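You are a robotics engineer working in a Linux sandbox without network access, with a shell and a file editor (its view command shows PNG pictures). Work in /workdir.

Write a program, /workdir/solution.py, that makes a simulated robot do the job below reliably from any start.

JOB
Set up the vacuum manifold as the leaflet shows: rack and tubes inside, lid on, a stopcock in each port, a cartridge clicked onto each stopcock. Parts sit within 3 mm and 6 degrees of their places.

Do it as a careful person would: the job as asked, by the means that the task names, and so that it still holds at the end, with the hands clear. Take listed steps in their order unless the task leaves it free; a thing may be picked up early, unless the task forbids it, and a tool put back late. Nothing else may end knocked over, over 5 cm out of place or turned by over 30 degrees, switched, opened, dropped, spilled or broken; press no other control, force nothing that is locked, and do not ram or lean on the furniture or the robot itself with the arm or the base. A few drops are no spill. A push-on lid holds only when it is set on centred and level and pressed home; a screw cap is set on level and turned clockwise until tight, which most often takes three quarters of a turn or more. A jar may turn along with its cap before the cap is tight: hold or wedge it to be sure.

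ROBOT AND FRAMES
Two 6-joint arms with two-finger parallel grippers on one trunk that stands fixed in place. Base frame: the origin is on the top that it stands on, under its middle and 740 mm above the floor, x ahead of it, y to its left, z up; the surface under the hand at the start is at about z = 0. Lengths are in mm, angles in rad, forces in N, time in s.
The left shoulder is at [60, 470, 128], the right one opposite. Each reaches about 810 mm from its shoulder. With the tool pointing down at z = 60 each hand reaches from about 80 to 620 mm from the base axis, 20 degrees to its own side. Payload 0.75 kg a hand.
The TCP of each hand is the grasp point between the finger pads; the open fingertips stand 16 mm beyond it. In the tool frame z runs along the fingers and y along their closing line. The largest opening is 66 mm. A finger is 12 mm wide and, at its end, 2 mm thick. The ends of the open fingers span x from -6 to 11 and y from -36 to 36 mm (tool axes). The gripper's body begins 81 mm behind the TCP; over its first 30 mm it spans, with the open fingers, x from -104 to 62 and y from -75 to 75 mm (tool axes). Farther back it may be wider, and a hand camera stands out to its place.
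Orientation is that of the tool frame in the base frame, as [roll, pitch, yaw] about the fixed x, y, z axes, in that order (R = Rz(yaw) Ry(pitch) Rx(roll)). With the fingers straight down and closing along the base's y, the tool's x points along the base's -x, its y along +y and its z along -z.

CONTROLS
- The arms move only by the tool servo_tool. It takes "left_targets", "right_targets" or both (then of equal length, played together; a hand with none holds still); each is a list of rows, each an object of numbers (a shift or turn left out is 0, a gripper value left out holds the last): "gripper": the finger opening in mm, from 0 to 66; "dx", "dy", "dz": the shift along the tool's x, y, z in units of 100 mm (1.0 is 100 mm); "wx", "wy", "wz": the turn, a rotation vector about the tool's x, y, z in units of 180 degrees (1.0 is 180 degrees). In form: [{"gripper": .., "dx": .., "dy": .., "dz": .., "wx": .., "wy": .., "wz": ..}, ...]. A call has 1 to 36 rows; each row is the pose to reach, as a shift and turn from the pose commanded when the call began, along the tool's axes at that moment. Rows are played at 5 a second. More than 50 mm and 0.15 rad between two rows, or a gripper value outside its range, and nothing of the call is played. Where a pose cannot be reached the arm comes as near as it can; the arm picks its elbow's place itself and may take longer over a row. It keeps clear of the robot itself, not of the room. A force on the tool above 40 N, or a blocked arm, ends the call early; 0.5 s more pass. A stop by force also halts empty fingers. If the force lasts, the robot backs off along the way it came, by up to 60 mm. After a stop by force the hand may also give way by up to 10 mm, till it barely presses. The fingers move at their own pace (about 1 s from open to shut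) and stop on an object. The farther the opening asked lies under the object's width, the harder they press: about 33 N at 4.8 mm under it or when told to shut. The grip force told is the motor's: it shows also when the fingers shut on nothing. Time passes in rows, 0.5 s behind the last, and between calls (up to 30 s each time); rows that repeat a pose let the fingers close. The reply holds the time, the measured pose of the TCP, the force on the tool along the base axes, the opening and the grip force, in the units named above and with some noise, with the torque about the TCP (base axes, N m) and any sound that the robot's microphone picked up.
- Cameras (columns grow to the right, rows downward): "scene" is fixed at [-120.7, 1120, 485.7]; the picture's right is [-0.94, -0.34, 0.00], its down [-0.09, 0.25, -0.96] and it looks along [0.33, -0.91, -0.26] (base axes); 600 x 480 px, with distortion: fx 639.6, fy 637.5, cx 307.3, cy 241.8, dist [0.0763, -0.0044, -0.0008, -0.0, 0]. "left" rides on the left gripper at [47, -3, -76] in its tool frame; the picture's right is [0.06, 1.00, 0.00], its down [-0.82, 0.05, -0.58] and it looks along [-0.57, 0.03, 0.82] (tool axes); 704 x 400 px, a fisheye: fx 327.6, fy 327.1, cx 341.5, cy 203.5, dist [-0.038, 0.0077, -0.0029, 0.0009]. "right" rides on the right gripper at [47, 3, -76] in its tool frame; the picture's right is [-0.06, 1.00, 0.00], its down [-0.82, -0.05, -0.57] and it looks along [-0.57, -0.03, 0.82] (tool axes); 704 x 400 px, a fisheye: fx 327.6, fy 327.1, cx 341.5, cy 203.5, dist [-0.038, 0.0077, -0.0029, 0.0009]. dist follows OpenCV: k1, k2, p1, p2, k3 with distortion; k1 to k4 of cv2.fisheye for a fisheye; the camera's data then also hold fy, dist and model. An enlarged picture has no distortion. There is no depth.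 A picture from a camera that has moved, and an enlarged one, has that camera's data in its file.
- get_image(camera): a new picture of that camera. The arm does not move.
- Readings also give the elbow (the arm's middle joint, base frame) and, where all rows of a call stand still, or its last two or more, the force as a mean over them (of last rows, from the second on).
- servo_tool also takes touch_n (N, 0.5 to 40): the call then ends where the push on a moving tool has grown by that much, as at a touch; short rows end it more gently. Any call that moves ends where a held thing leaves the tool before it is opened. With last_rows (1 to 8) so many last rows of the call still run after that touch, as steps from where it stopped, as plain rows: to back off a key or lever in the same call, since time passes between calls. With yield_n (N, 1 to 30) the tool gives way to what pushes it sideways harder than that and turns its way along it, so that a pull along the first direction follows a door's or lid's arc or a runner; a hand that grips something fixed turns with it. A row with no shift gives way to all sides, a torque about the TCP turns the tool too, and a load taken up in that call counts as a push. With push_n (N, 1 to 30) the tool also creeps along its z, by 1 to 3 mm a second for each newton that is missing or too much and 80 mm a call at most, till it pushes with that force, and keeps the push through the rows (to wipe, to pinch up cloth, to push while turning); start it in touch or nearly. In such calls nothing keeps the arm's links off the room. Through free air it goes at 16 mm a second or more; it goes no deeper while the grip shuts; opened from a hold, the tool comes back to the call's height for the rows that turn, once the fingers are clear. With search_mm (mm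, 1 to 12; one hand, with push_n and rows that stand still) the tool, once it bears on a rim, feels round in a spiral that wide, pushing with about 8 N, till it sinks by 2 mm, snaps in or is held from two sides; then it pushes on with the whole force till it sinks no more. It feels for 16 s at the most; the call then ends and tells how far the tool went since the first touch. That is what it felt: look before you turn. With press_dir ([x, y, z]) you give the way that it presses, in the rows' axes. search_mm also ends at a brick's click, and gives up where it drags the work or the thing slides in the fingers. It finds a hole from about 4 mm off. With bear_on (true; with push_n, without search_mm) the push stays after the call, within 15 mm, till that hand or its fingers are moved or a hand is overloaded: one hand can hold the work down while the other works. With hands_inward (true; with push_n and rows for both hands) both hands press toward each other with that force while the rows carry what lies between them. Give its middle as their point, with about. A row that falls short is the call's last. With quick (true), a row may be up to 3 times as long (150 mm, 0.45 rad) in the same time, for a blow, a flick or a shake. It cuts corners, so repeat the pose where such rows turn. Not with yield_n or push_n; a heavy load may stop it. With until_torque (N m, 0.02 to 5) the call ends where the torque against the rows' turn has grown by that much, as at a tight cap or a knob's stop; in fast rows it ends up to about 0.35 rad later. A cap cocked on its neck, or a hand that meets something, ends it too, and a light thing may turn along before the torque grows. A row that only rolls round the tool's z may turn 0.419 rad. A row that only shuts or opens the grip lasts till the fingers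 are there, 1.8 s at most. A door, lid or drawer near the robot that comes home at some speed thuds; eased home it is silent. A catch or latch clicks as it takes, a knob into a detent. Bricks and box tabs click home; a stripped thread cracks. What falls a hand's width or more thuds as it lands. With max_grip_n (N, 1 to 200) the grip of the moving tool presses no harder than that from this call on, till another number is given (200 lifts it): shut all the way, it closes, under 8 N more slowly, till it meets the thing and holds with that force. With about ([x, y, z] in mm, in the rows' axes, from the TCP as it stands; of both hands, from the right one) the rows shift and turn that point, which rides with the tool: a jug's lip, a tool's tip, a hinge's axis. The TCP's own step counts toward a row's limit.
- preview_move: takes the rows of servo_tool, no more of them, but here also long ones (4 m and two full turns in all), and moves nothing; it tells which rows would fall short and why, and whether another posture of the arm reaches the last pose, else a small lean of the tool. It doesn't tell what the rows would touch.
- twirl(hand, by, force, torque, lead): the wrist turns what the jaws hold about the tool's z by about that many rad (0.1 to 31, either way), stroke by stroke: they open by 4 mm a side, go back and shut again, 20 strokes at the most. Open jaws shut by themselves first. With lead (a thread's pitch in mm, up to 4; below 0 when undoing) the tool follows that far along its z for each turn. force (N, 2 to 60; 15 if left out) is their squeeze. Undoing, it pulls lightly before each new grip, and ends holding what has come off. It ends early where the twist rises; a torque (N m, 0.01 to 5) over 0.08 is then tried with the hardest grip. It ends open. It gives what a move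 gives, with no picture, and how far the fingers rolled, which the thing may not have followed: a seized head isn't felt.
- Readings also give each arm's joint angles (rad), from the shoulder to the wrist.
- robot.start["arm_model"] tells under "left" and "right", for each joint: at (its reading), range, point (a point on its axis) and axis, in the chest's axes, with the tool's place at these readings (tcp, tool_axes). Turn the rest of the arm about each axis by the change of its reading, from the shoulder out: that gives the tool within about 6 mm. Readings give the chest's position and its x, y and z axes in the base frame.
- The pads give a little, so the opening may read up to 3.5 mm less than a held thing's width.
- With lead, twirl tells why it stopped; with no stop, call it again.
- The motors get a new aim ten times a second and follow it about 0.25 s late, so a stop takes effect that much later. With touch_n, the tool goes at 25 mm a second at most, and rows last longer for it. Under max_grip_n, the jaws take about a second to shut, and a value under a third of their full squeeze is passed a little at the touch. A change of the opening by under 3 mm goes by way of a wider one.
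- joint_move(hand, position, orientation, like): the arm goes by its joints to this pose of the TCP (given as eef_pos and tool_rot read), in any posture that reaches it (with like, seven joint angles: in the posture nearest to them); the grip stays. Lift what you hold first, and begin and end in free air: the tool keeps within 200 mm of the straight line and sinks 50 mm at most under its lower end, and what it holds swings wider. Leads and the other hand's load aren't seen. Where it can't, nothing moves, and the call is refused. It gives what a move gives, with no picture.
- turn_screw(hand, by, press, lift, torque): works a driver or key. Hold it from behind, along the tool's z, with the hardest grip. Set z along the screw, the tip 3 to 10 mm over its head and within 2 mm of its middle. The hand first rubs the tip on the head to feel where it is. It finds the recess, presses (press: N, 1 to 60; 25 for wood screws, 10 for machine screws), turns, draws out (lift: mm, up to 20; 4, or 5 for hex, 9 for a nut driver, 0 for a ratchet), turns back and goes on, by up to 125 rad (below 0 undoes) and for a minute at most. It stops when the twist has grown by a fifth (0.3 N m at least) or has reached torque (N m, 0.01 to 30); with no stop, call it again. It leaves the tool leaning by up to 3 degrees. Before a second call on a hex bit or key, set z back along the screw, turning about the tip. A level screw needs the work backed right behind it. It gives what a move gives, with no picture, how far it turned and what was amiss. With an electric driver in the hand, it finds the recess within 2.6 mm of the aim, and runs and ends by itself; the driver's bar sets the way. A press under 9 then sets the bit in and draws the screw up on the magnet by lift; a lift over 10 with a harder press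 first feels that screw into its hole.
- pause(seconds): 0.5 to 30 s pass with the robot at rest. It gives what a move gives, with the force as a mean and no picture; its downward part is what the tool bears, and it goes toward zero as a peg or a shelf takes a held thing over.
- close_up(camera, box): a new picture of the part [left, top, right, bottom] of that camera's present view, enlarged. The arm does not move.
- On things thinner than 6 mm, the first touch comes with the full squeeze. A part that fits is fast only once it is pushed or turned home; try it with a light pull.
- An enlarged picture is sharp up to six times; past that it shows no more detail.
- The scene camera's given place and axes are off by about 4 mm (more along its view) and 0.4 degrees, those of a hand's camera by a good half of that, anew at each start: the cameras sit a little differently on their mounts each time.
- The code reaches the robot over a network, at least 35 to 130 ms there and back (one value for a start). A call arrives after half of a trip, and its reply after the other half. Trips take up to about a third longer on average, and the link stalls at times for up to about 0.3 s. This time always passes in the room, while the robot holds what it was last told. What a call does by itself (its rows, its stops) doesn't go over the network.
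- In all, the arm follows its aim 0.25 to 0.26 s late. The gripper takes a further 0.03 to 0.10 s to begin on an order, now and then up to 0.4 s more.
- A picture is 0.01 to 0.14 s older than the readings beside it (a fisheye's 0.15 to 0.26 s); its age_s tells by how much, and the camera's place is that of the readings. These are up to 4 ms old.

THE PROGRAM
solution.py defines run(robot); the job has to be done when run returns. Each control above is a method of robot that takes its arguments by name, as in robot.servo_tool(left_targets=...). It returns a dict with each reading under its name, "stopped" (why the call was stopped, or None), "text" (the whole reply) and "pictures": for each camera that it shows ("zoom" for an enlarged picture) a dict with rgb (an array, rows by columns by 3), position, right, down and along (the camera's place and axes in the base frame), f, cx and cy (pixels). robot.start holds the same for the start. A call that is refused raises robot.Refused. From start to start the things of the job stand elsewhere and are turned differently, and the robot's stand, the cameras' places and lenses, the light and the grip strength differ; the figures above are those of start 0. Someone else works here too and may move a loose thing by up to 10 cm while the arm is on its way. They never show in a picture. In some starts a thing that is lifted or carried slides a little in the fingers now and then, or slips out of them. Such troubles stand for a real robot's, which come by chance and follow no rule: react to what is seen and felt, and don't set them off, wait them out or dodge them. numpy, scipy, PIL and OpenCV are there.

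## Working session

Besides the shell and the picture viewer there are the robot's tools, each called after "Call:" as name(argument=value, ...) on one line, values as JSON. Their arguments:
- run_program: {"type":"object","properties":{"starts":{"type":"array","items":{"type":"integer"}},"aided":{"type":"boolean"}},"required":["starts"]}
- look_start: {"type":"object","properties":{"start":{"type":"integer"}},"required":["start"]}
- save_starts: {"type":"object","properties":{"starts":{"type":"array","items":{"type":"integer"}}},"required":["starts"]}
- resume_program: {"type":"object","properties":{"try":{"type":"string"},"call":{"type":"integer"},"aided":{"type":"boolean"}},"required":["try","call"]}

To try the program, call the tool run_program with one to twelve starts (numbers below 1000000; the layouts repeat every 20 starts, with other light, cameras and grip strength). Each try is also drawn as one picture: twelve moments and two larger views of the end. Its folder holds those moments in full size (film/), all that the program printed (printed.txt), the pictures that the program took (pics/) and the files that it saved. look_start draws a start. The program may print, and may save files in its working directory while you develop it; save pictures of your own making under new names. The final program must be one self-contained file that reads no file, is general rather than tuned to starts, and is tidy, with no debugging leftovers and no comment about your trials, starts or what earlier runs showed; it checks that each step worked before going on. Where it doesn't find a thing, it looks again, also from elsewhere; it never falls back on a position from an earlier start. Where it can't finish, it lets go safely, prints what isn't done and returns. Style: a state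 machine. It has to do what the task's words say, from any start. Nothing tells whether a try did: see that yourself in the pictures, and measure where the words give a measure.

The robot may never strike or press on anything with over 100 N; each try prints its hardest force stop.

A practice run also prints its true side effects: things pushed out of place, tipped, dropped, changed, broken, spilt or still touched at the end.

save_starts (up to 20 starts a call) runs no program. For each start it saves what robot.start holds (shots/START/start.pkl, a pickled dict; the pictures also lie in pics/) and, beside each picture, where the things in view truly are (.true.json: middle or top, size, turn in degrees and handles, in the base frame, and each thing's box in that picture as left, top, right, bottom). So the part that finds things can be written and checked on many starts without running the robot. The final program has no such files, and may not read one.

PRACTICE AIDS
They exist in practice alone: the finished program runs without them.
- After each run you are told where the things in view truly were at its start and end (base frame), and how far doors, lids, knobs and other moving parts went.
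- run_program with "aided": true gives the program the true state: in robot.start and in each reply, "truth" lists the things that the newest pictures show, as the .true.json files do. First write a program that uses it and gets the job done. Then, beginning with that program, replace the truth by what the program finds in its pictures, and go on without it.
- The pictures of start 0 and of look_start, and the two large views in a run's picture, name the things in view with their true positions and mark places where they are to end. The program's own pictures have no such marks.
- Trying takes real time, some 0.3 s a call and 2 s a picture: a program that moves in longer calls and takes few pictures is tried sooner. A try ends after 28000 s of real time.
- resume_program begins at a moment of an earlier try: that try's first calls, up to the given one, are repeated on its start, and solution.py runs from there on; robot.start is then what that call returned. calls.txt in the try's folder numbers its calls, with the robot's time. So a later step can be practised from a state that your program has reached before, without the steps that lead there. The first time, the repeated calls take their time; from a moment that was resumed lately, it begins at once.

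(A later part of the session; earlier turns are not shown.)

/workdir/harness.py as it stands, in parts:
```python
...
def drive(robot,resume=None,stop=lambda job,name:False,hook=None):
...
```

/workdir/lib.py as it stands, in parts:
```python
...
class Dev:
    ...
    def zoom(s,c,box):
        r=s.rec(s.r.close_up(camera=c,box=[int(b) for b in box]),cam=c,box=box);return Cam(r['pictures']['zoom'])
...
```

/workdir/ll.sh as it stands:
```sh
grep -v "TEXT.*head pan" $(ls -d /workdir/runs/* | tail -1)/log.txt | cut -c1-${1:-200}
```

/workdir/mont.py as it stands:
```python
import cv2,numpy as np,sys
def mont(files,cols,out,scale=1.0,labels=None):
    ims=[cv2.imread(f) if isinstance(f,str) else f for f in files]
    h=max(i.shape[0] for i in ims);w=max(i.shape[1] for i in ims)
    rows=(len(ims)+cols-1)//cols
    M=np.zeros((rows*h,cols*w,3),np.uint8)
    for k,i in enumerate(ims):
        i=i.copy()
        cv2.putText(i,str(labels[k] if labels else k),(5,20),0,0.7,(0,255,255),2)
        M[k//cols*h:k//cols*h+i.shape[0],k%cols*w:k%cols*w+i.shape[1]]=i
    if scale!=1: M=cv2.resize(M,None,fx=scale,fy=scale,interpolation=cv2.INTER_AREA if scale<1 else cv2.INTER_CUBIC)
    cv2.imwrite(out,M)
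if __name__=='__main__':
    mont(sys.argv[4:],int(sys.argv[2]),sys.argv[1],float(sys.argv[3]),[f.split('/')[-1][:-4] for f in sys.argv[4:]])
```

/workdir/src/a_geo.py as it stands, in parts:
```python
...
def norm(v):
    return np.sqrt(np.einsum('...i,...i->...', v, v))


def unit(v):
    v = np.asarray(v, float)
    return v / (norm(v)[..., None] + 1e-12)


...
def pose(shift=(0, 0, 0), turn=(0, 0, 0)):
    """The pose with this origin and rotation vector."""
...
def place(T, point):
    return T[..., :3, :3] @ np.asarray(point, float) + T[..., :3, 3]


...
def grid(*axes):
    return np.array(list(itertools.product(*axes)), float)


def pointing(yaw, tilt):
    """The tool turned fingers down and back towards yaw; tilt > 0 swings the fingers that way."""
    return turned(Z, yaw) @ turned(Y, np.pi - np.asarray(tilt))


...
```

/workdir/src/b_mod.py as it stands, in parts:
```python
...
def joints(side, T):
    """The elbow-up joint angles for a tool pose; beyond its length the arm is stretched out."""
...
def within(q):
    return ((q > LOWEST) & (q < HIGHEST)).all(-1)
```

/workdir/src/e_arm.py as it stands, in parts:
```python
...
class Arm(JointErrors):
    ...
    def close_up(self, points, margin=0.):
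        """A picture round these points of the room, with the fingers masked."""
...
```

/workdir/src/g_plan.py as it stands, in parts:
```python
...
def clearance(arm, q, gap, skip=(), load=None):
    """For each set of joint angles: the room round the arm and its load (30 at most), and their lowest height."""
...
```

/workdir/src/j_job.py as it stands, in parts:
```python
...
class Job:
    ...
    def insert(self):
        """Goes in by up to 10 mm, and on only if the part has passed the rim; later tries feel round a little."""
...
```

View /workdir/v/a.png

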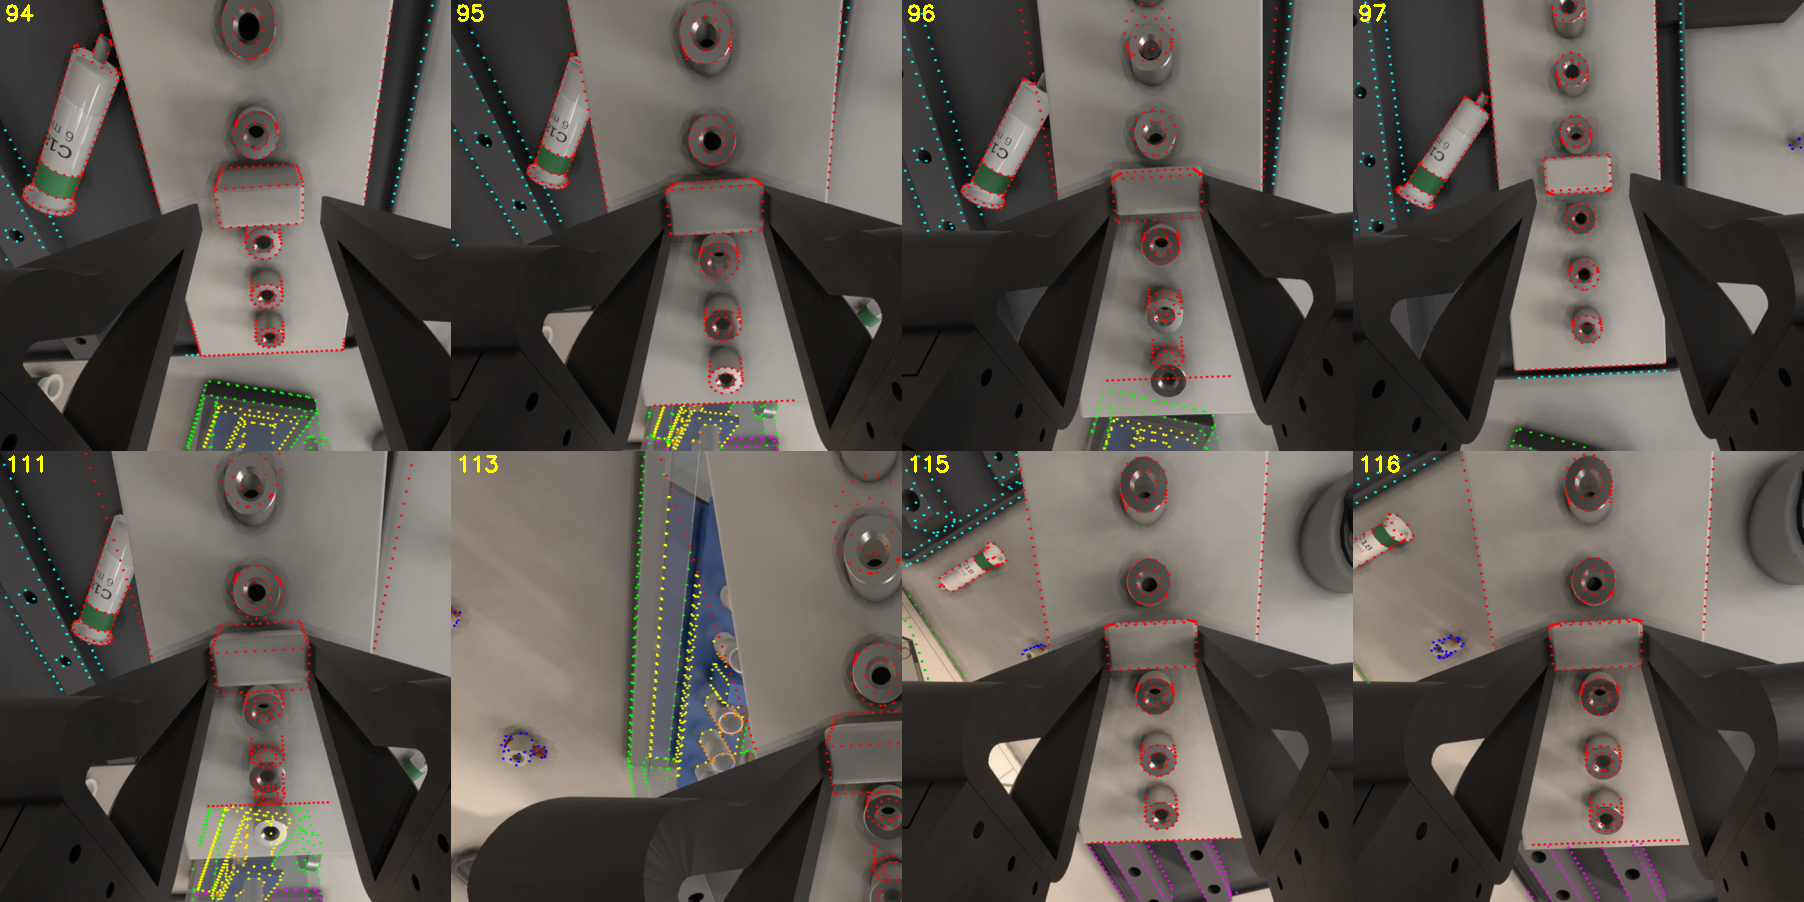

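```bash
cd /workdir; for d in runs/*_start18 runs/*_start58 runs/*_start118 runs/*_start138; do [ -f $d/log.txt ] && { echo == $d; grep -A9 "choose == lid" $d/log.txt | grep -v "TEXT.*head" | cut -c1-170; }; done; grep -h "lift .*lid\*" runs/0[34]*/log.txt | awk '{print $5,$6,$7,$8,$9}' | tr '\n' ';' | cut -c1-3000; ls runs/049_start218/film runs/049_start218/pics | head -30
```

```text
== runs/034_start118
c247 p83 647s choose == lid at (144.8 -280.1 23.7) right cost 4.0 tilt 15 seat (0.0 0.0 114.0) 
c247 p83 660s approach (3.3 1.2 67.7)(-0.0 0.5 0.4) gap 42.0 lid+9 cartr+9
c252 p84 663s close_in (0.0 1.2 25.3)(-0.0 -0.2 0.4) gap 42.0 lid+9 cartr+10
c254 p85 669s grasp (-1.0 -0.0 0.4)(-0.0 -0.2 -0.1) gap 31.5 
c256 p85 674s lift (-1.0 -0.0 0.4)(-0.0 -0.2 -0.1) gap 31.5 lid*-2(c0.2l0.1s4) cartr+8 lid*-3(c0.3l0.1s3) cartr+8
c259 p87 704s carry (2.7 -2.5 27.0)(-0.2 0.4 0.3) cpu14 lid*-3(c0.3l0.1s1) rack+6 tank-5(c1.0l0.4s0) lid*-3(c0.3l0.1s2) tube+9 tube+9 rack+7 lid*-3(c0.3l0.2s12) lid*-3(c0
c269 p92 708s align (4.4 0.8 12.2)(-0.2 -5.5 0.0) lid*+9 stopc+8
c271 p93 717s insert (-0.7 0.4 -0.3)(0.2 0.0 0.2) 
c273 p93 721s press (-0.8 -0.7 0.2)(0.1 0.0 0.2) lid*+8 stopc+8
c276 p94 728s release (-0.1 -0.2 -0.3)(-0.1 -0.1 0.2) 
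== runs/035_start118
== runs/036_start138
c268 p93 556s choose == lid at (145.7 -279.7 23.2) right cost 3.0 tilt 0 seat (0.0 0.0 114.0) 
c268 p93 567s approach (-0.1 0.3 69.8)(0.0 0.1 0.1) gap 41.9 lid+9 cartr+8 tank+6 rack+7
c273 p94 570s close_in (1.2 1.0 25.2)(-0.2 -0.1 0.1) gap 41.9 lid+8 cartr+9 tank+6 rack+7
c275 p95 575s grasp (-0.4 0.0 0.2)(-0.1 0.1 -0.0) gap 31.7 
c277 p95 579s lift (-0.4 0.0 0.2)(-0.1 0.1 -0.0) gap 31.7 lid*-3(c0.3l0.2s0) rack-4(c0.4l0.6s0) tank-3(c0.3l0.3s0) cartr+9 lid*-3(c0.3l0.1s6) rack-4(c0.4l0.6s0) tank-3(c0
c280 p97 592s carry (-0.4 -1.0 26.7)(-0.0 -0.2 0.3) lid*-3(c0.3l0.2s4) rack+9 tank+9 leafl+7 lid*-3(c0.3l0.1s1) tank+7 lid*-3(c0.3l0.0s2)
c286 p100 595s align (-1.2 -0.4 18.5)(0.0 0.2 0.2) lid*-4(c0.4l0.1s3)
c288 p101 605s insert (1.6 0.5 0.8)(0.0 -0.2 -0.0) 
c292 p101 609s press (1.7 0.4 -0.8)(-0.1 0.3 -0.2) lid*+8 stopc+8
c295 p102 614s release (1.3 0.5 -0.8)(-0.1 0.6 -0.1) 
(0.3 0.0 0.3)(-0.2 -0.1 -0.1);(0.8 0.4 -0.5)(-0.4 0.0 -0.1);(-1.0 0.5 0.3)(-0.2 0.2 -0.2);(-0.3 -0.2 0.1)(0.0 -0.4 -0.2);(-1.9 -1.6 -0.0)(2.6 -2.8 0.2);(-3.1 -2.2 -1.0)(4.0 -5.5 0.7);(1.8 0.1 1.0)(0.0 -0.2 0.2);(-3.3 0.5 0.4)(-1.2 -5.6 -0.0);(-6.0 0.6 0.1)(-1.7 -11.5 -0.1);(0.5 0.3 0.2)(-0.2 -0.1 0.0);(0.5 0.4 0.3)(-0.1 -0.2 0.0);(-0.7 -0.1 0.4)(-0.1 -0.2 0.1);(-1.2 -0.1 0.4)(0.4 -0.1 0.3);(-1.1 0.1 0.5)(0.1 -0.1 0.1);(0.8 0.1 0.9)(0.0 0.0 -0.3);(-1.2 -0.0 -0.3)(-0.2 0.1 0.0);(-0.9 -0.2 0.5)(0.0 -0.2 0.0);(-0.9 0.0 -0.3)(-0.2 -0.0 -0.0);(-0.3 -0.2 0.6)(0.0 -0.1 0.0);(-0.3 -0.4 6.9)(0.5 -0.6 0.2);(-0.3 -0.4 6.9)(0.6 -0.7 0.2);(-0.8 -0.6 6.8)(1.0 -1.3 0.2);(-1.1 -0.1 0.6)(-0.0 -0.1 -0.3);(-0.9 0.1 0.7)(-0.0 -0.1 0.2);(-0.9 -0.3 0.3)(0.2 -0.1 -0.1);(-0.5 -0.2 0.4)(0.2 -0.1 0.1);(-1.7 0.1 -1.0)(-0.2 -0.1 0.3);(-1.0 -0.5 -0.1)(0.2 -0.1 0.1);(-1.0 -0.0 0.4)(-0.0 -0.2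 -0.1);(-0.7 -0.0 -0.2)(-0.1 0.0 0.0);(0.4 -0.1 0.3)(0.0 0.1 -0.1);(-1.3 0.1 0.9)(-0.2 -0.0 0.1);(1.3 -0.1 0.5)(0.0 0.0 -0.2);(0.4 -0.1 -0.5)(-0.1 0.1 -0.1);(-0.2 -0.2 0.3)(0.0 -0.3 0.1);(0.9 0.3 -0.3)(-0.3 -0.1 0.0);(-0.6 -0.0 0.7)(-0.2 0.1 -0.2);(0.6 0.2 0.5)(-0.1 0.3 -0.2);(-0.3 -0.4 0.6)(0.3 0.1 0.0);(1.1 0.1 0.4)(-0.2 0.1 -0.1);(1.5 0.0 -1.1)(-0.1 0.1 0.3);(-0.4 0.0 0.2)(-0.1 0.1 -0.0);(-1.0 -0.1 0.2)(0.3 -0.2 0.1);(-0.6 -0.2 0.2)(0.4 -0.0 0.1);(-0.2 -0.0 0.2)(0.0 -0.2 0.3);(-1.4 -0.1 0.5)(0.1 -0.1 -0.1);(0.7 0.2 0.6)(-0.1 0.0 0.2);(1.4 -0.0 1.3)(-0.1 -0.1 0.1);(-0.9 -0.1 -0.4)(-0.0 -0.1 0.2);(-0.5 0.3 1.0)(-0.2 -0.0 0.2);(0.7 -0.1 1.1)(0.1 -0.2 0.1);(0.3 -0.1 1.1)(-0.1 0.1 -0.1);(-0.1 0.2 0.3)(-0.3 -0.3 -0.1);(-0.2 -0.1 0.2)(0.1 0.0 0.1);(-0.1 0.0 -0.1)(-0.1 -0.2 0.2);(2.2 0.1 0.7)(-0.5 -0.0 0.2);(1.0 0.1 0.8)(-0.3 -0.2 0.0);(-0.9 -0.0 -0.5)(0.0 0.0 -0.1);(-3.4 0.1 -0.3)(-0.1 -0.3 0.2);(-1.6 0.0 0.3)(-0.0 0.0 0.2);(0.1 -0.4 0.1)(0.4 -0.1 0.2);(0.7 0.1 -0.4)(-0.0 -0.1 0.0);(-7.4 -0.7 0.5)(0.4 -16.2 0.2);(-7.7 -0.7 -0.5)(0.5 -16.3 0.2);(-6.7 -0.7 0.5)(0.5 -16.0 0.2);(0.8 0.0 0.8)(-0.1 0.1 0.2);(-8.8 -0.8 -1.6)(0.8 -20.6 0.0);(-8.8 -0.8 -1.6)(0.8 -20.6 0.0);(-10.4 -0.6 -4.2)(-0.2 -6.4 2.6);(-8.9 -0.4 -3.1)(-0.2 0.0 2.6);(-6.9 -0.4 -2.0)(-0.4 5.9 2.4);(-6.1 -0.4 -1.8)(0.0 8.2 0.1);(-3.1 -0.3 -0.4)(-0.0 16.1 -1.3);(-7.3 -0.7 -1.5)(0.7 8.0 -0.5);(-7.8 -0.9 -1.6)(1.2 6.5 -0.5);(-7.8 -0.9 -1.6)(1.2 6.4 -0.5);(-8.3 -1.1 -1.8)(1.6 5.3 -0.5);(-9.0 -1.1 -2.0)(1.8 4.2 -1.2);(-9.6 -1.1 -2.1)(2.1 3.0 -1.7);(-10.7 -1.0 -3.1)(1.5 0.4 -0.1);(-10.7 -1.0 -3.1)(1.5 0.4 -0.0);(-10.7 -1.0 -3.0)(1.5 0.5 -0.1);(-10.3 -0.5 -3.3)(0.1 1.4 -0.3);(-10.3 -0.4 -3.3)(0.1 1.4 -0.4);(-10.3 -0.4 -3.3)(0.0 1.5 -0.4);
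runs/049_start218/film:
00_0s.png
01_44s.png
02_70s.png
03_115s.png
04_150s.png
05_216s.png
06_273s.png
07_383s.png
08_476s.png
09_657s.png
10_770s.png
11_864s.png

runs/049_start218/pics:
000_left.json
000_left.png
000_right.json
000_right.png
000_scene.json
000_scene.png
007_zoom.json
007_zoom.png
011_zoom.json
011_zoom.png
014_zoom.json
014_zoom.png
018_zoom.json
018_zoom.png
021_zoom.json
```

```bash
cd /workdir; cat > solution.py <<'E'
import sys,os; sys.path.insert(0,'/workdir'); os.environ['SRC']='/workdir/snap/049'
from harness import *
def run(robot):
    def hook(job,spy,log):
        h=job.hands;a=job.arms[0];pts=grid((90,130),(-420,-380),(20,50))
        for eye in ((420,-250,150),(150,-20,260),(330,-300,260),(-20,-150,200)):
            best=None
            for k in range(4000):
                T=pointing(RANDOM.uniform(-np.pi,np.pi),RANDOM.uniform(-80,80)*DEG);T[:3,3]=0;T[:3,3]=np.array(eye)+RANDOM.normal(0,25,3)-place(T,a.mount[:3,3])
                q=joints('left',T)
                if not within(q): continue
                c=(T@a.mount)[:3,2]@unit(pts.mean(0)-eye)
                if c>.88 and clearance(a,q[None],66)[0,0]>15 and min(norm(T[:3,3]-job.arms[1].pose[:3,3]),999)>190 and (best is None or c>best[0]): best=c,q
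            if best:
                try: h.go(a,[best[1]],False);a.close_up(pts,25);log(str(eye))
                except Trouble as e: log(str(e))
        job.robot.close_up(camera='scene',box=[380,190,560,330])
        return lambda:None
    drive(robot,'/workdir/runs/049_start218/st/c0279.pkl',hook=hook)
E
```

```text
(no output)
```

Call:
resume_program(try="049_start218", call=279, aided=true)

```text
start 218: the program ran to its end; ended at 594 s after 5 calls; force stops 0; side effects: spe lid is still touched; picture: runs/050_start218/film.png
truly, at the start (base frame, mm): vacuum tank middle [182.0, 7.0, 61.0], turned -109.0 degrees; collection rack middle [178.0, 280.0, 52.0], turned -78.0 degrees; collection tube middle [265.0, 332.0, 49.0], turned -90.0 degrees; collection tube middle [265.0, 270.0, 49.0], turned -90.0 degrees; collection tube middle [265.0, 208.0, 49.0], turned -90.0 degrees; collection tube middle [350.0, 332.0, 49.0], turned -90.0 degrees; collection tube middle [350.0, 270.0, 49.0], turned -90.0 degrees; collection tube middle [350.0, 208.0, 49.0], turned -90.0 degrees; manifold lid middle [145.0, -280.0, 24.0], turned -90.0 degrees; stopcock middle [556.0, -276.0, 19.0], turned 0.0 degrees; stopcock middle [327.0, -25.0, 19.0], turned 117.0 degrees; stopcock middle [324.0, 61.0, 19.0], turned -133.0 degrees; stopcock middle [347.0, -523.0, 19.0], turned 67.0 degrees; stopcock middle [395.0, -249.0, 23.0], turned 76.0 degrees; stopcock middle [7.0, -294.0, 19.0], turned -145.0 degrees; extraction cartridge middle [290.0, -358.0, 12.0], turned 177.0 degrees
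truly, at the end (base frame, mm): vacuum tank middle [182.0, 7.0, 61.0], turned -109.0 degrees; collection rack middle [191.0, 3.0, 63.0], turned -109.0 degrees; collection tube middle [199.0, 23.0, 64.0], turned 160.0 degrees; collection tube middle [185.0, -18.0, 64.0], turned 160.0 degrees; collection tube middle [209.0, 53.0, 64.0], turned 160.0 degrees; collection tube middle [164.0, -75.0, 64.0], turned 150.0 degrees; collection tube middle [219.0, 80.0, 64.0], turned 145.0 degrees; collection tube middle [175.0, -47.0, 64.0], turned 160.0 degrees; manifold lid middle [145.0, -279.0, 68.0], turned -91.0 degrees; stopcock middle [327.0, -25.0, 19.0], turned 117.0 degrees; stopcock middle [324.0, 61.0, 19.0], turned -133.0 degrees; stopcock middle [395.0, -249.0, 23.0], turned 76.0 degrees; stopcock middle [7.0, -294.0, 19.0], turned -145.0 degrees; extraction cartridge middle [290.0, -358.0, 12.0], turned 177.0 degrees; extraction cartridge middle [8.0, -152.0, 9.0], turned -34.0 degrees; extraction cartridge middle [351.0, -126.0, 9.0], turned 91.0 degrees
cpu 4 [1, 6, 0, 0, 0] troubles 0
```

```bash
cd /workdir; ./ll.sh; d=$(ls -d runs/* | tail -1); ls $d/pics | tail; python - <<E
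from mont import mont
import glob
mont(sorted(glob.glob('$d/pics/*zoom.png'))[-5:],3,'v/a.png',.85)
E
```

```text
(150, -20, 260)
(-20, -150, 200)
c284 p2 594s <lambda> 
323_zoom.json
323_zoom.png
326_zoom.json
326_zoom.png
328_zoom.json
328_zoom.png
329_zoom.json
329_zoom.png
```

View /workdir/v/a.png

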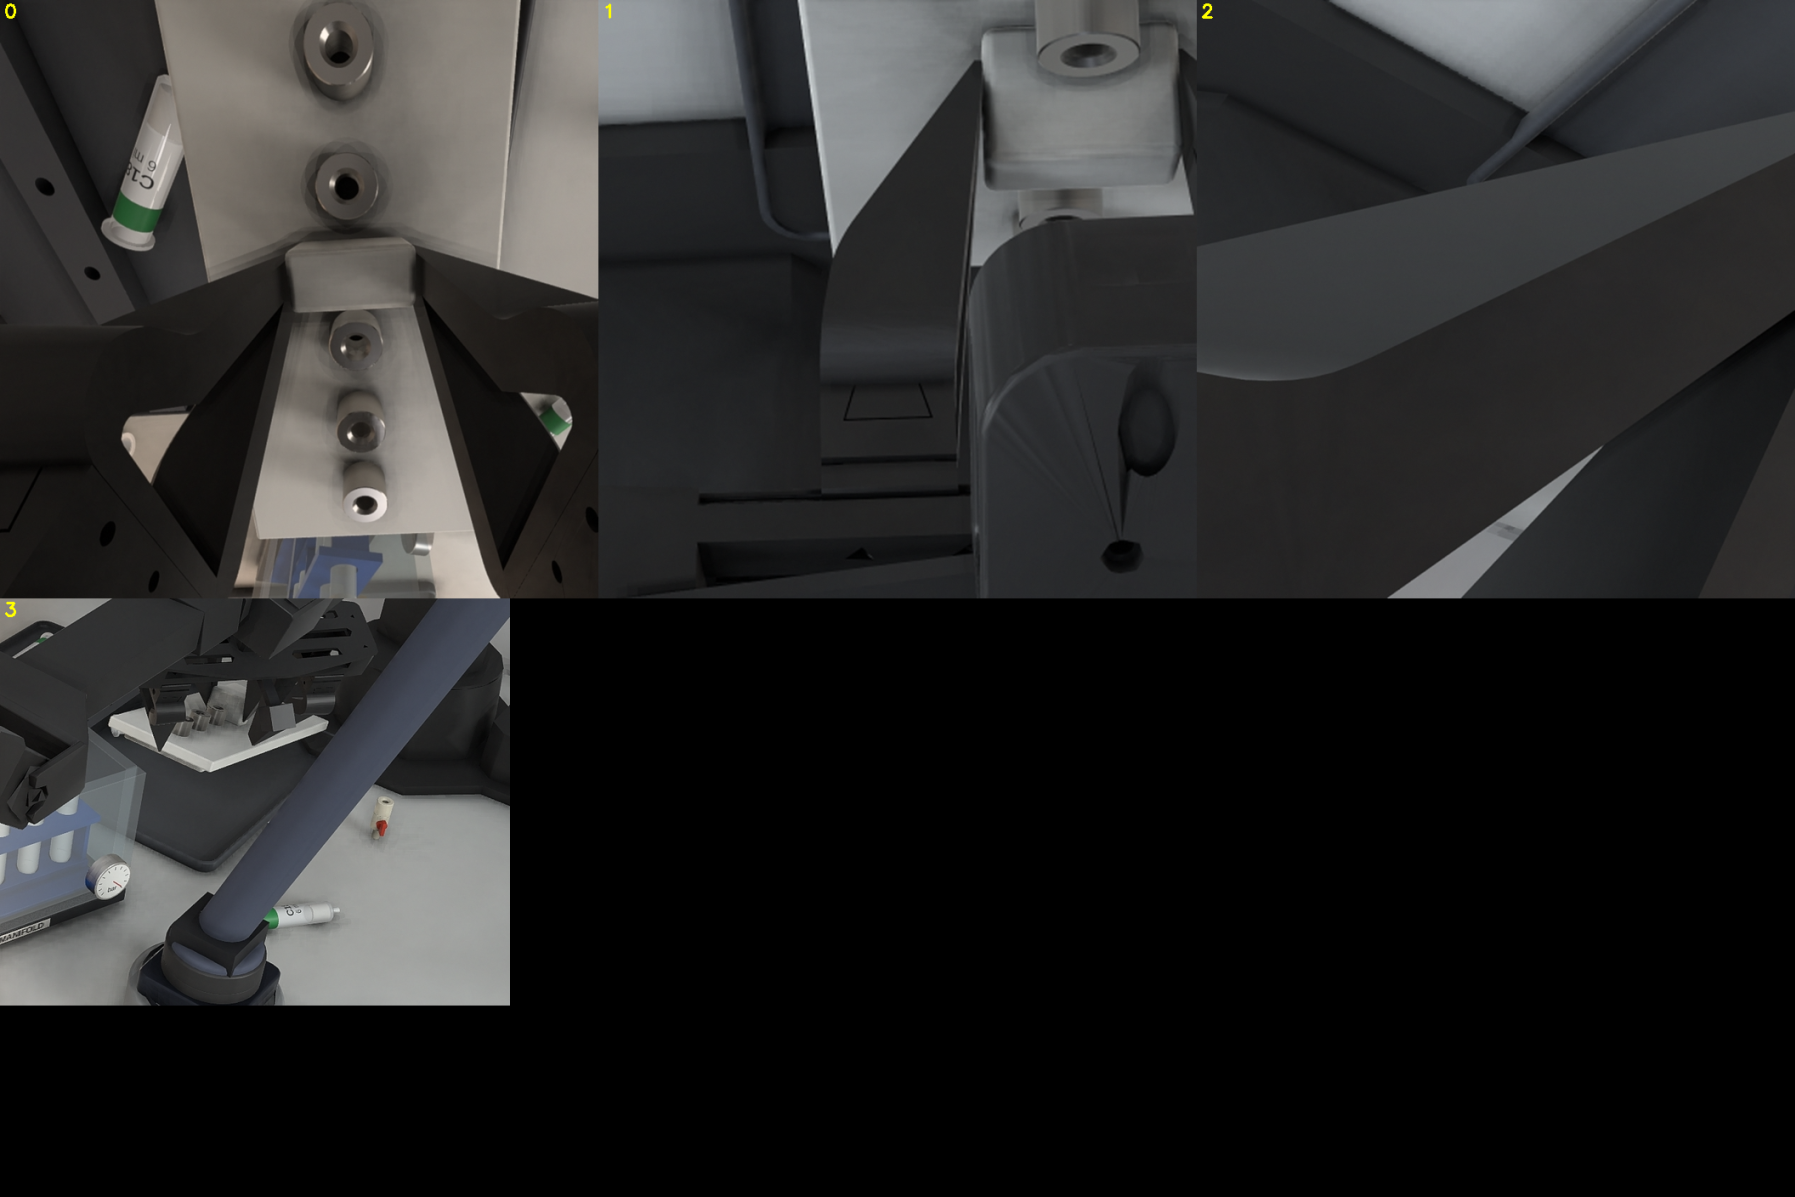

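```bash
cd /workdir; ls; wc -l src/*; cat src/j_job.py
```

```text
__pycache__
alltrue.py
an1.py
an2.py
an3.py
an4.py
an5.py
an6.py
an7.py
an8.py
an9.py
build.py
bun.py
bun2.py
calib1.pkl
collect.py
dev_solution.py
disc.py
disc.sh
disc2.py
dry.py
dv.py
endview.py
ev.py
final.py
gather.py
good_038.py
harness.py
hist.py
idsA.pkl
idsB.pkl
idsC.pkl
idsee.py
idset.py
idset2.py
idtest.py
inhand.py
lib.py
ll.sh
m1.py
m2.py
m3.py
m4.py
m5.py
meas.py
mk.sh
mont.py
orth.py
pics
picsee.py
q.py
q2.py
replay.py
runs
see.py
shots
slides.py
snap
snap.sh
solution.py
src
src_bak1
src_bak2
src_bak3
start0
sub.py
summ.sh
t1.py
t10.py
t11.py
t12.py
t13.py
t14.py
t15.py
t16.py
t17.py
t18.py
t19.py
t2.py
t20.py
t21.py
t3.py
t4.py
t5.py
t6.py
t7.py
t8.py
t9.py
tidy1.py
v
views.pkl
vis.py
wall.py
wall2.py
worlds
   228 src/a_geo.py
   131 src/b_mod.py
   168 src/c_vis.py
   150 src/d_filter.py
   188 src/e_arm.py
   396 src/f_world.py
   101 src/g_plan.py
   131 src/h_eye.py
   283 src/i_grasp.py
   393 src/j_job.py
     7 src/k_run.py
  2176 total


# ---------------------------------------------------------------- the job

WEIGHTS = {'rack': 1.2, 'lid': 2.}
PRESSES = {'lid': 18, 'stopcock': 14, 'cartridge': 16}
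LIMITS = (.55, .65, .75, .85, np.inf)  # the misfit that is let pass, by how often the part has been righted


class Job:
    """The state machine: each state is a method that returns the next one."""

    def __init__(self, robot):
        self.robot, self.hands = robot, Hands(robot)
        self.world, self.arms = self.hands.world, self.hands.arms
        self.planner, self.count = Planner(self.world, self.arms), Counter()
        self.move, self.origin, self.free_height, self.stopping = None, None, 0, False

    def step(self, state):
        try:
            return state()
        except Exception as trouble:
            print(f'{state.__name__}: {trouble}')
            for arm in self.arms:
                arm.doubtful = True
            if self.tries(('trouble', self.progress()), 16):
                return self.recover
            return self.give_up if self.tries('last steps', 6) else self.report

    def tries(self, what, most):
        """Counts a try, and tells whether it is still allowed."""
        self.count[what] += 1
        return self.count[what] <= most

    def seated(self, *kinds):
        return [part for part in self.world.things if part.kind in kinds and part.seat and part.seat.final]

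    def progress(self):
        return len(self.seated(*SEATS))

    def lacking(self, kind):
        """Whether the next part of that kind, what it stands on, or the tank has yet to be found."""
        parts = self.world.all(kind)
        needed = ['tank'] + [part.base.kind for part in parts if part.base.kind in BIG]
        return len(parts) == len(self.seated(kind)) or any(map(self.world.missing, needed))

    def amiss(self, part):
        """Whether a seated part should be righted."""
        rightings = self.count['right', part]
        return misfit(part, part.seat, True) > LIMITS[min(rightings, 4)] if part.settled else rightings < 3

    def aim(self, height, aside=(0, 0)):
        """The tool's pose that holds the part that high over its seat."""
        return self.move.seat.owner.pose @ pose((*aside, height)) @ self.move.goal @ inverse(self.move.part.local)

    def astray(self):
        """The step from the part's goal to where it is, in the axes of the seat's owner."""
        return between(self.move.goal, self.move.part.seen_from(self.move.seat.owner)[0])

    def mouth(self):
        """Points round the opening of the seat."""
        seat, part = self.move.seat, self.move.part
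        if part.kind in BIG and seat.final:
            return carry(seat.owner.pose, grid((-114, -57, 0, 57, 114), (-48, 48), (15, 122)))
        return carry(seat.pose @ pose(seat.depth * Z), grid((-24, -8, 8, 24), (-16, 0, 16), (-10, 1)))

    def look(self, margin=30, seat=False):
        """Looks at the part, and at its seat too if told; returns the things seen."""
        arm, part = self.move.arm, self.move.part
        points = np.r_[part.corners, self.mouth()] if seat else part.corners
        chief = (part, self.move.seat.owner) if seat else (part,)
        return self.world.update(arm.close_up(points, margin), chief)

    def entered(self):
        """Whether the part has passed the rim; the rack has to be seen to, as it may swing in the fingers unfelt."""
        part, seat = self.move.part, self.move.seat
        if part.kind != 'rack':
            return self.astray()[2] < seat.depth - (1 if part.kind in MARKS and seat.final else 3)
        part.blur(part.swing(3))
        return (part in self.look(8, True) or part in self.look(50)) and hang(part, seat) < seat.depth - 3

    def holding(self):
        return -5 < self.move.arm.gap - self.move.width < 3

    # ------------------------------------------------------------ finding the things

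    def begin(self):
        for arm in self.arms:
            self.hands.park(arm)
        return self.survey

    def survey(self):
        self.hands.survey()
        if self.world.clutter > LOW:
            unsure = self.hands.unseen.sum() > 60 or min(map(len, self.world.seams.values())) < 2
            most = 40 if any(map(self.world.missing, BIG)) else 18 * unsure
            if self.tries(('first survey', self.hands.restarts), most):
                return self.survey
            self.world.clutter = LOW
        return self.search

    def search(self):
        visits, most = self.hands.visits, 3 + self.count['survey', self.progress()] // 2
        hints = [hint for hint in self.world.hints if len(visits(hint)) < most and self.world.missing(hint.kind)]
        if not hints:
            return self.choose
        hand = self.arms[1].pose[:3, 3]
        self.hands.examine(min(hints, key=lambda hint: 1000 * len(visits(hint)) + norm(hint.at - hand)))
        return self.search

    def inspect(self):
        """Views what has been put together so far."""
        shut = self.seated('lid')
        parts = self.seated('lid', 'stopcock', 'cartridge') if shut else self.seated('rack', 'tube')
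        tank = self.world.the('tank')
        points = np.concatenate([carry(part.pose, part.box.corners[1::2] + Z) for part in parts or [tank]])
        if tank.gone(self.world.update(self.hands.view(points, 270), parts + [tank], 400), 2):
            self.hands.lose(tank)
        return self.choose

    # ------------------------------------------------------------ choosing the next move

    def choose(self):
        world, planner, progress = self.world, self.planner, self.progress()
        self.move, planner.whim = None, 1.5 * self.count['trouble', progress]
        if self.stopping or not self.tries(('choose', progress), 70):
            return self.finish
        planner.take_stock()
        kind = next((kind for kind in SEATS if len(self.seated(kind)) < COUNTS[kind]), None)
        if kind and self.lacking(kind):
            return self.survey if self.tries(('survey', progress), 25) else self.finish
        rightings = sum(self.count['right', part] for part in self.seated('rack', 'cartridge'))
        if kind in (*BIG, None) and self.tries(('inspect', kind, rightings), 2):
            return self.inspect
        covered = self.seated('rack', 'tube') * len(self.seated('lid')) + self.seated('rack') * (kind == 'tube')
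        covered += [part.seat.owner for part in self.seated('cartridge')]
        for part in self.seated(*SEATS):
            if part not in covered and self.amiss(part):
                self.move = planner.righting(part)
                if self.move:
                    return self.approach
                self.count['right', part] += 1
        if not kind:
            return self.finish
        self.move = planner.next_move(kind)
        if self.move:
            return self.approach
        if world.missing(kind) and self.tries(('survey', progress), 8):
            return self.survey
        for part in set(world.all(kind)) - set(self.seated(kind)):
            self.hands.review(part)
        raise Trouble(f'no way to move a {kind}')

    # ------------------------------------------------------------ taking a part

    def approach(self):
        arm, part = self.move.arm, self.move.part
        before = part.pose
        self.hands.go(arm, [joints(arm.side, before @ self.move.grip @ pose(-BACK * Z))])
        if clearance(arm, arm.q[None], OPEN)[0, 0] > 5:
            arm.grip(OPEN)
        if part not in self.look(40) and part not in self.look(90):
            return self.miss
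        change = between(before, part.pose)
        if norm(change[:3]) > 9 or norm(change[3:]) > 9 * DEG or (part.seat is self.move.seat and not self.amiss(part)):
            return self.choose
        arm.grip(self.move.opening)
        return self.close_in

    def miss(self):
        """The part does not show where it should: it is looked for from elsewhere."""
        part = self.move.part
        self.count['right', part] += part.settled
        self.hands.review(part)
        raise Trouble(f'the {part.kind} did not show where it was')

    def close_in(self):
        arm, part = self.move.arm, self.move.part
        arm.glide(part.pose @ self.move.grip @ pose(-25 * Z), 6)
        if part not in self.look() and part not in self.look(70) and part.misses:
            raise Trouble(f'the {part.kind} is not in front of the fingers')
        return self.grasp

    def grasp(self):
        arm, part, grip = self.move.arm, self.move.part, self.move.grip
        arm.glide(part.pose @ grip, 2.5)
        if norm((arm.pose - part.pose @ grip)[:3, 3]) > 6:
            raise Trouble(f'the fingers did not get round the {part.kind}')
        arm.grip(0)
        if not self.holding():
            part.blur(loosely(part.kind, part.local, 3, 200 / part.box.size))
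            raise Trouble(f'the fingers missed the {part.kind}')
        self.origin = part.seat or Seat(self.world.table, part.pose, 0, False)
        self.free_height, self.count['jam'], arm.clicked = part.pose[2, 3] + lift_of(part), 0, False
        arm.held, part.settled = part, False
        part.attach(arm, loosely(part.kind, inverse(grip), 1.3, 130 / part.box.size))
        ends = (place(grip, 10 * Z)[2] + np.array([[-8], [8]])) * grip[2, :3]  # the fingers centre these two points
        slope = np.c_[[Y, Y], np.cross(ends, Y)]
        part.observe(arm, inverse(grip), slope.T @ slope / .4 ** 2)
        if part.seat is not self.move.seat:
            return self.lift
        self.count['right', part], self.count['in hand', part] = self.count['right', part] + 1, 0
        self.look(15, True)
        return self.right

    def lift(self):
        arm, part = self.move.arm, self.move.part
        arm.push = WEIGHTS.get(part.kind, 0) * Z
        arm.glide(pose(max(self.free_height - part.pose[2, 3], 0) * Z) @ arm.pose, 3)
        if part.seat:
            part.seat.owner.jostle()
        part.seat = None
        if not self.holding():
            raise Trouble(f'the {part.kind} slipped out')
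        if part not in self.look(15):
            part.blur(loosely(part.kind, part.local, 2, 400 / part.box.size))
            self.look(50)
        return self.carry

    # ------------------------------------------------------------ seating it

    def carry(self):
        arm, part, planner = self.move.arm, self.move.part, self.planner
        wanted = [self.move.seat] + planner.free(part.kind) if self.count['jam'] < 9 and not self.stopping else []
        others = planner.free(part.kind, STATIONS) + [self.origin] + planner.spots(part)
        self.move = replan(self.move, wanted + others) or self.move
        seat, seen = self.move.seat, []
        for glances in (2 * (part.kind in BIG) or self.count['jam'] > 0, 1):
            for _ in range(glances * (seat.depth > 0)):
                self.hands.glance(arm, self.aim(seat.depth + HOVER), self.mouth())
                seen += self.world.update(arm.close_up(self.mouth(), 30), [part, seat.owner])
            if glances and seat.depth and seat.owner.gone(seen, 1):
                return self.find_owner
            self.hands.go(arm, [joints(arm.side, self.aim(seat.depth + HOVER))])
            seen += self.look(15, True)
            if seat.owner in seen or not seat.depth:
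                break
        return self.align if seat.depth else self.lay

    def find_owner(self):
        owner = self.move.seat.owner.base
        self.hands.lose(owner)
        self.hands.survey()
        if not self.world.missing(owner.kind):
            return self.carry
        return self.find_owner if self.tries(('find owner', self.progress()), 16) else self.give_up

    def lay(self):
        self.move.arm.glide(self.aim(0), 2.5, 0)
        return self.release

    def align(self):
        arm, seat = self.move.arm, self.move.seat
        arm.push = WEIGHTS.get(self.move.part.kind, 0) * Z
        self.free_height, arm.clicked = seat.pose[2, 3] + seat.depth + 12, False
        arm.glide(self.aim(seat.depth + 9), 2.5)
        self.look(8, True)
        return self.insert

    def insert(self):
        """Goes in by up to 10 mm, and on only if the part has passed the rim; later tries feel round a little."""
        arm, part, seat = self.move.arm, self.move.part, self.move.seat
        jams = self.count['jam']
        radius = min(.8 + .2 * jams, 2) + (part.kind == 'rack')
        for peck in range(4 if jams else 1):
            aside = turned(Z, 2.1 * peck + 2.4 * jams)[:2, 0] * (peck > 0) * radius
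            arm.glide(self.aim(seat.depth + 4, aside), 1.5)
            arm.glide(self.aim(max(seat.depth - 10, 0), aside), 1.3, 0)
            if self.astray()[2] > seat.depth - 4.5:
                arm.press(5)
                arm.ease()
            if self.entered():
                if seat.depth > 20:
                    arm.glide(self.aim(0), 3, 0)
                return self.press
        return self.jammed

    def right(self):
        """Shifts and turns a part that is in its seat."""
        arm, part, seat = self.move.arm, self.move.part, self.move.seat
        step = twice(seat.owner.pose) @ offset(part, seat, True)
        arm.glide(nudged(part.pose, step) @ inverse(part.local), 1, 0)
        if part.clicked:
            seat.owner.blur(PLAY['stopcock'])
        self.move = self.move._replace(goal=home(part, seat))
        return self.press

    def press(self):
        arm, part, seat = self.move.arm, self.move.part, self.move.seat
        snaps, arm.push = seat.final and part.kind == 'cartridge', 0 * Z
        arm.press(PRESSES.get(part.kind, 4) if seat.final and not part.clicked else 4)
        if snaps and not (arm.clicked or part.clicked):
            arm.press(5)
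        arm.ease()
        part.clicked |= snaps and arm.clicked
        seat.owner.jostle()
        self.look(8, True)
        if not part.clicked and (self.astray()[2] < -7 or norm(self.astray()[:2]) > 9):
            self.count['jam'] += 1
            raise Trouble(f'the {part.kind} has missed its seat')
        if not part.clicked and not sunk(part, seat):
            return self.jammed
        part.clicked = snaps and (part.clicked or not self.tries(('silent', part), 1))
        if seat.final and not snaps and misfit(part, seat, True) > .45 and self.tries(('in hand', part), 2):
            return self.right
        return self.release

    def jammed(self):
        """The part bears on something: most times a new look from close by will do."""
        self.count['jam'] += 1
        print(f'the {self.move.part.kind} did not go in')
        if not self.count['jam'] % 3:
            raise Trouble('taking it out for a new approach')
        if self.astray()[2] < self.move.seat.depth - 10:
            self.move.arm.glide(pose((self.free_height - self.move.part.pose[2, 3]) * Z) @ self.move.arm.pose, 3)
        return self.align

    def release(self):
        arm, part, seat = self.move.arm, self.move.part, self.move.seat
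        arm.push = 0 * Z
        arm.grip(self.move.width + 6)
        arm.held, part.seat = None, seat if seat.depth else None
        part.attach(seat.owner, loosely(part.kind, self.move.goal, 1, 60 / part.box.size) * (1 if seat.depth else 9))
        if part.clicked:
            part.reset(seat.owner, seat.local @ turned(Z, heading(part.local[:3, 0])), PLAY[part.kind])
            part.settled = True
        arm.back_off(self.move.width + 6)
        return self.check

    def check(self):
        part, seat = self.move.part, self.move.seat
        seen = part in self.look(15, True) or part.settled or part in self.look(60, True)
        return self.choose if seen or (seat.depth and not part.misses) else self.miss

    # ------------------------------------------------------------ trouble, and the end

    def recover(self):
        arm = self.move.arm if self.move else None
        if arm and arm.held:
            arm.grip(0)
            if self.holding():
                self.count['jam'] += self.count['trouble', self.progress()] > 4
                return self.release if arm.held.clicked or arm.held.seat is self.move.seat else self.lift
            return self.dropped
        move, self.move = self.move, None
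        if move and (arm.gap < move.width or move.part.distance(arm.pose[None, :3, 3]) < 30):
            arm.back_off(move.opening)
        return self.search if self.world.clutter == LOW else self.survey

    def dropped(self):
        """The part has left the fingers: if it was over its seat or its old place, it is looked for there first."""
        arm, part = self.move.arm, self.move.part
        arm.held, arm.push = None, 0 * Z
        under = [seat for seat in (self.move.seat, self.origin) if norm((part.pose - seat.pose)[:2, 3]) < 8]
        if not under:
            self.hands.lose(part)
            return self.recover
        seat = under[0]
        part.reset(seat.owner, home(part, seat), loosely(part.kind, seat.local, 3, 300 / part.box.size))
        part.seat = seat if seat.depth else None
        arm.back_off(self.move.opening)
        return self.miss

    def give_up(self):
        """What is held is put back; then nothing more is begun."""
        self.stopping = True
        if self.move and self.move.arm.held and self.count['last steps'] < 4:
            return self.recover
        if self.move and self.move.arm.held:
            return self.set_down
        return self.finish

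    def set_down(self):
        """Lowers the part straight onto what is under it."""
        arm = self.move.arm
        for _ in range(30):
            before = arm.pose[2, 3]
            arm.glide(pose(-15 * Z) @ arm.pose, 2, 0)
            if arm.pose[2, 3] > before - 6:
                break
        self.move = self.move._replace(seat=Seat(self.world.table, self.move.part.pose, 0, False))
        return self.release

    def finish(self):
        for arm in self.arms:
            self.hands.park(arm)
        return self.report

    def report(self):
        for kind in SEATS:
            done = [part for part in self.seated(kind) if part.settled and misfit(part, part.seat, True) < 1]
            if len(done) < COUNTS[kind]:
                print(f'not done: {COUNTS[kind] - len(done)} of {COUNTS[kind]} {kind}(s) not seen in place')
```

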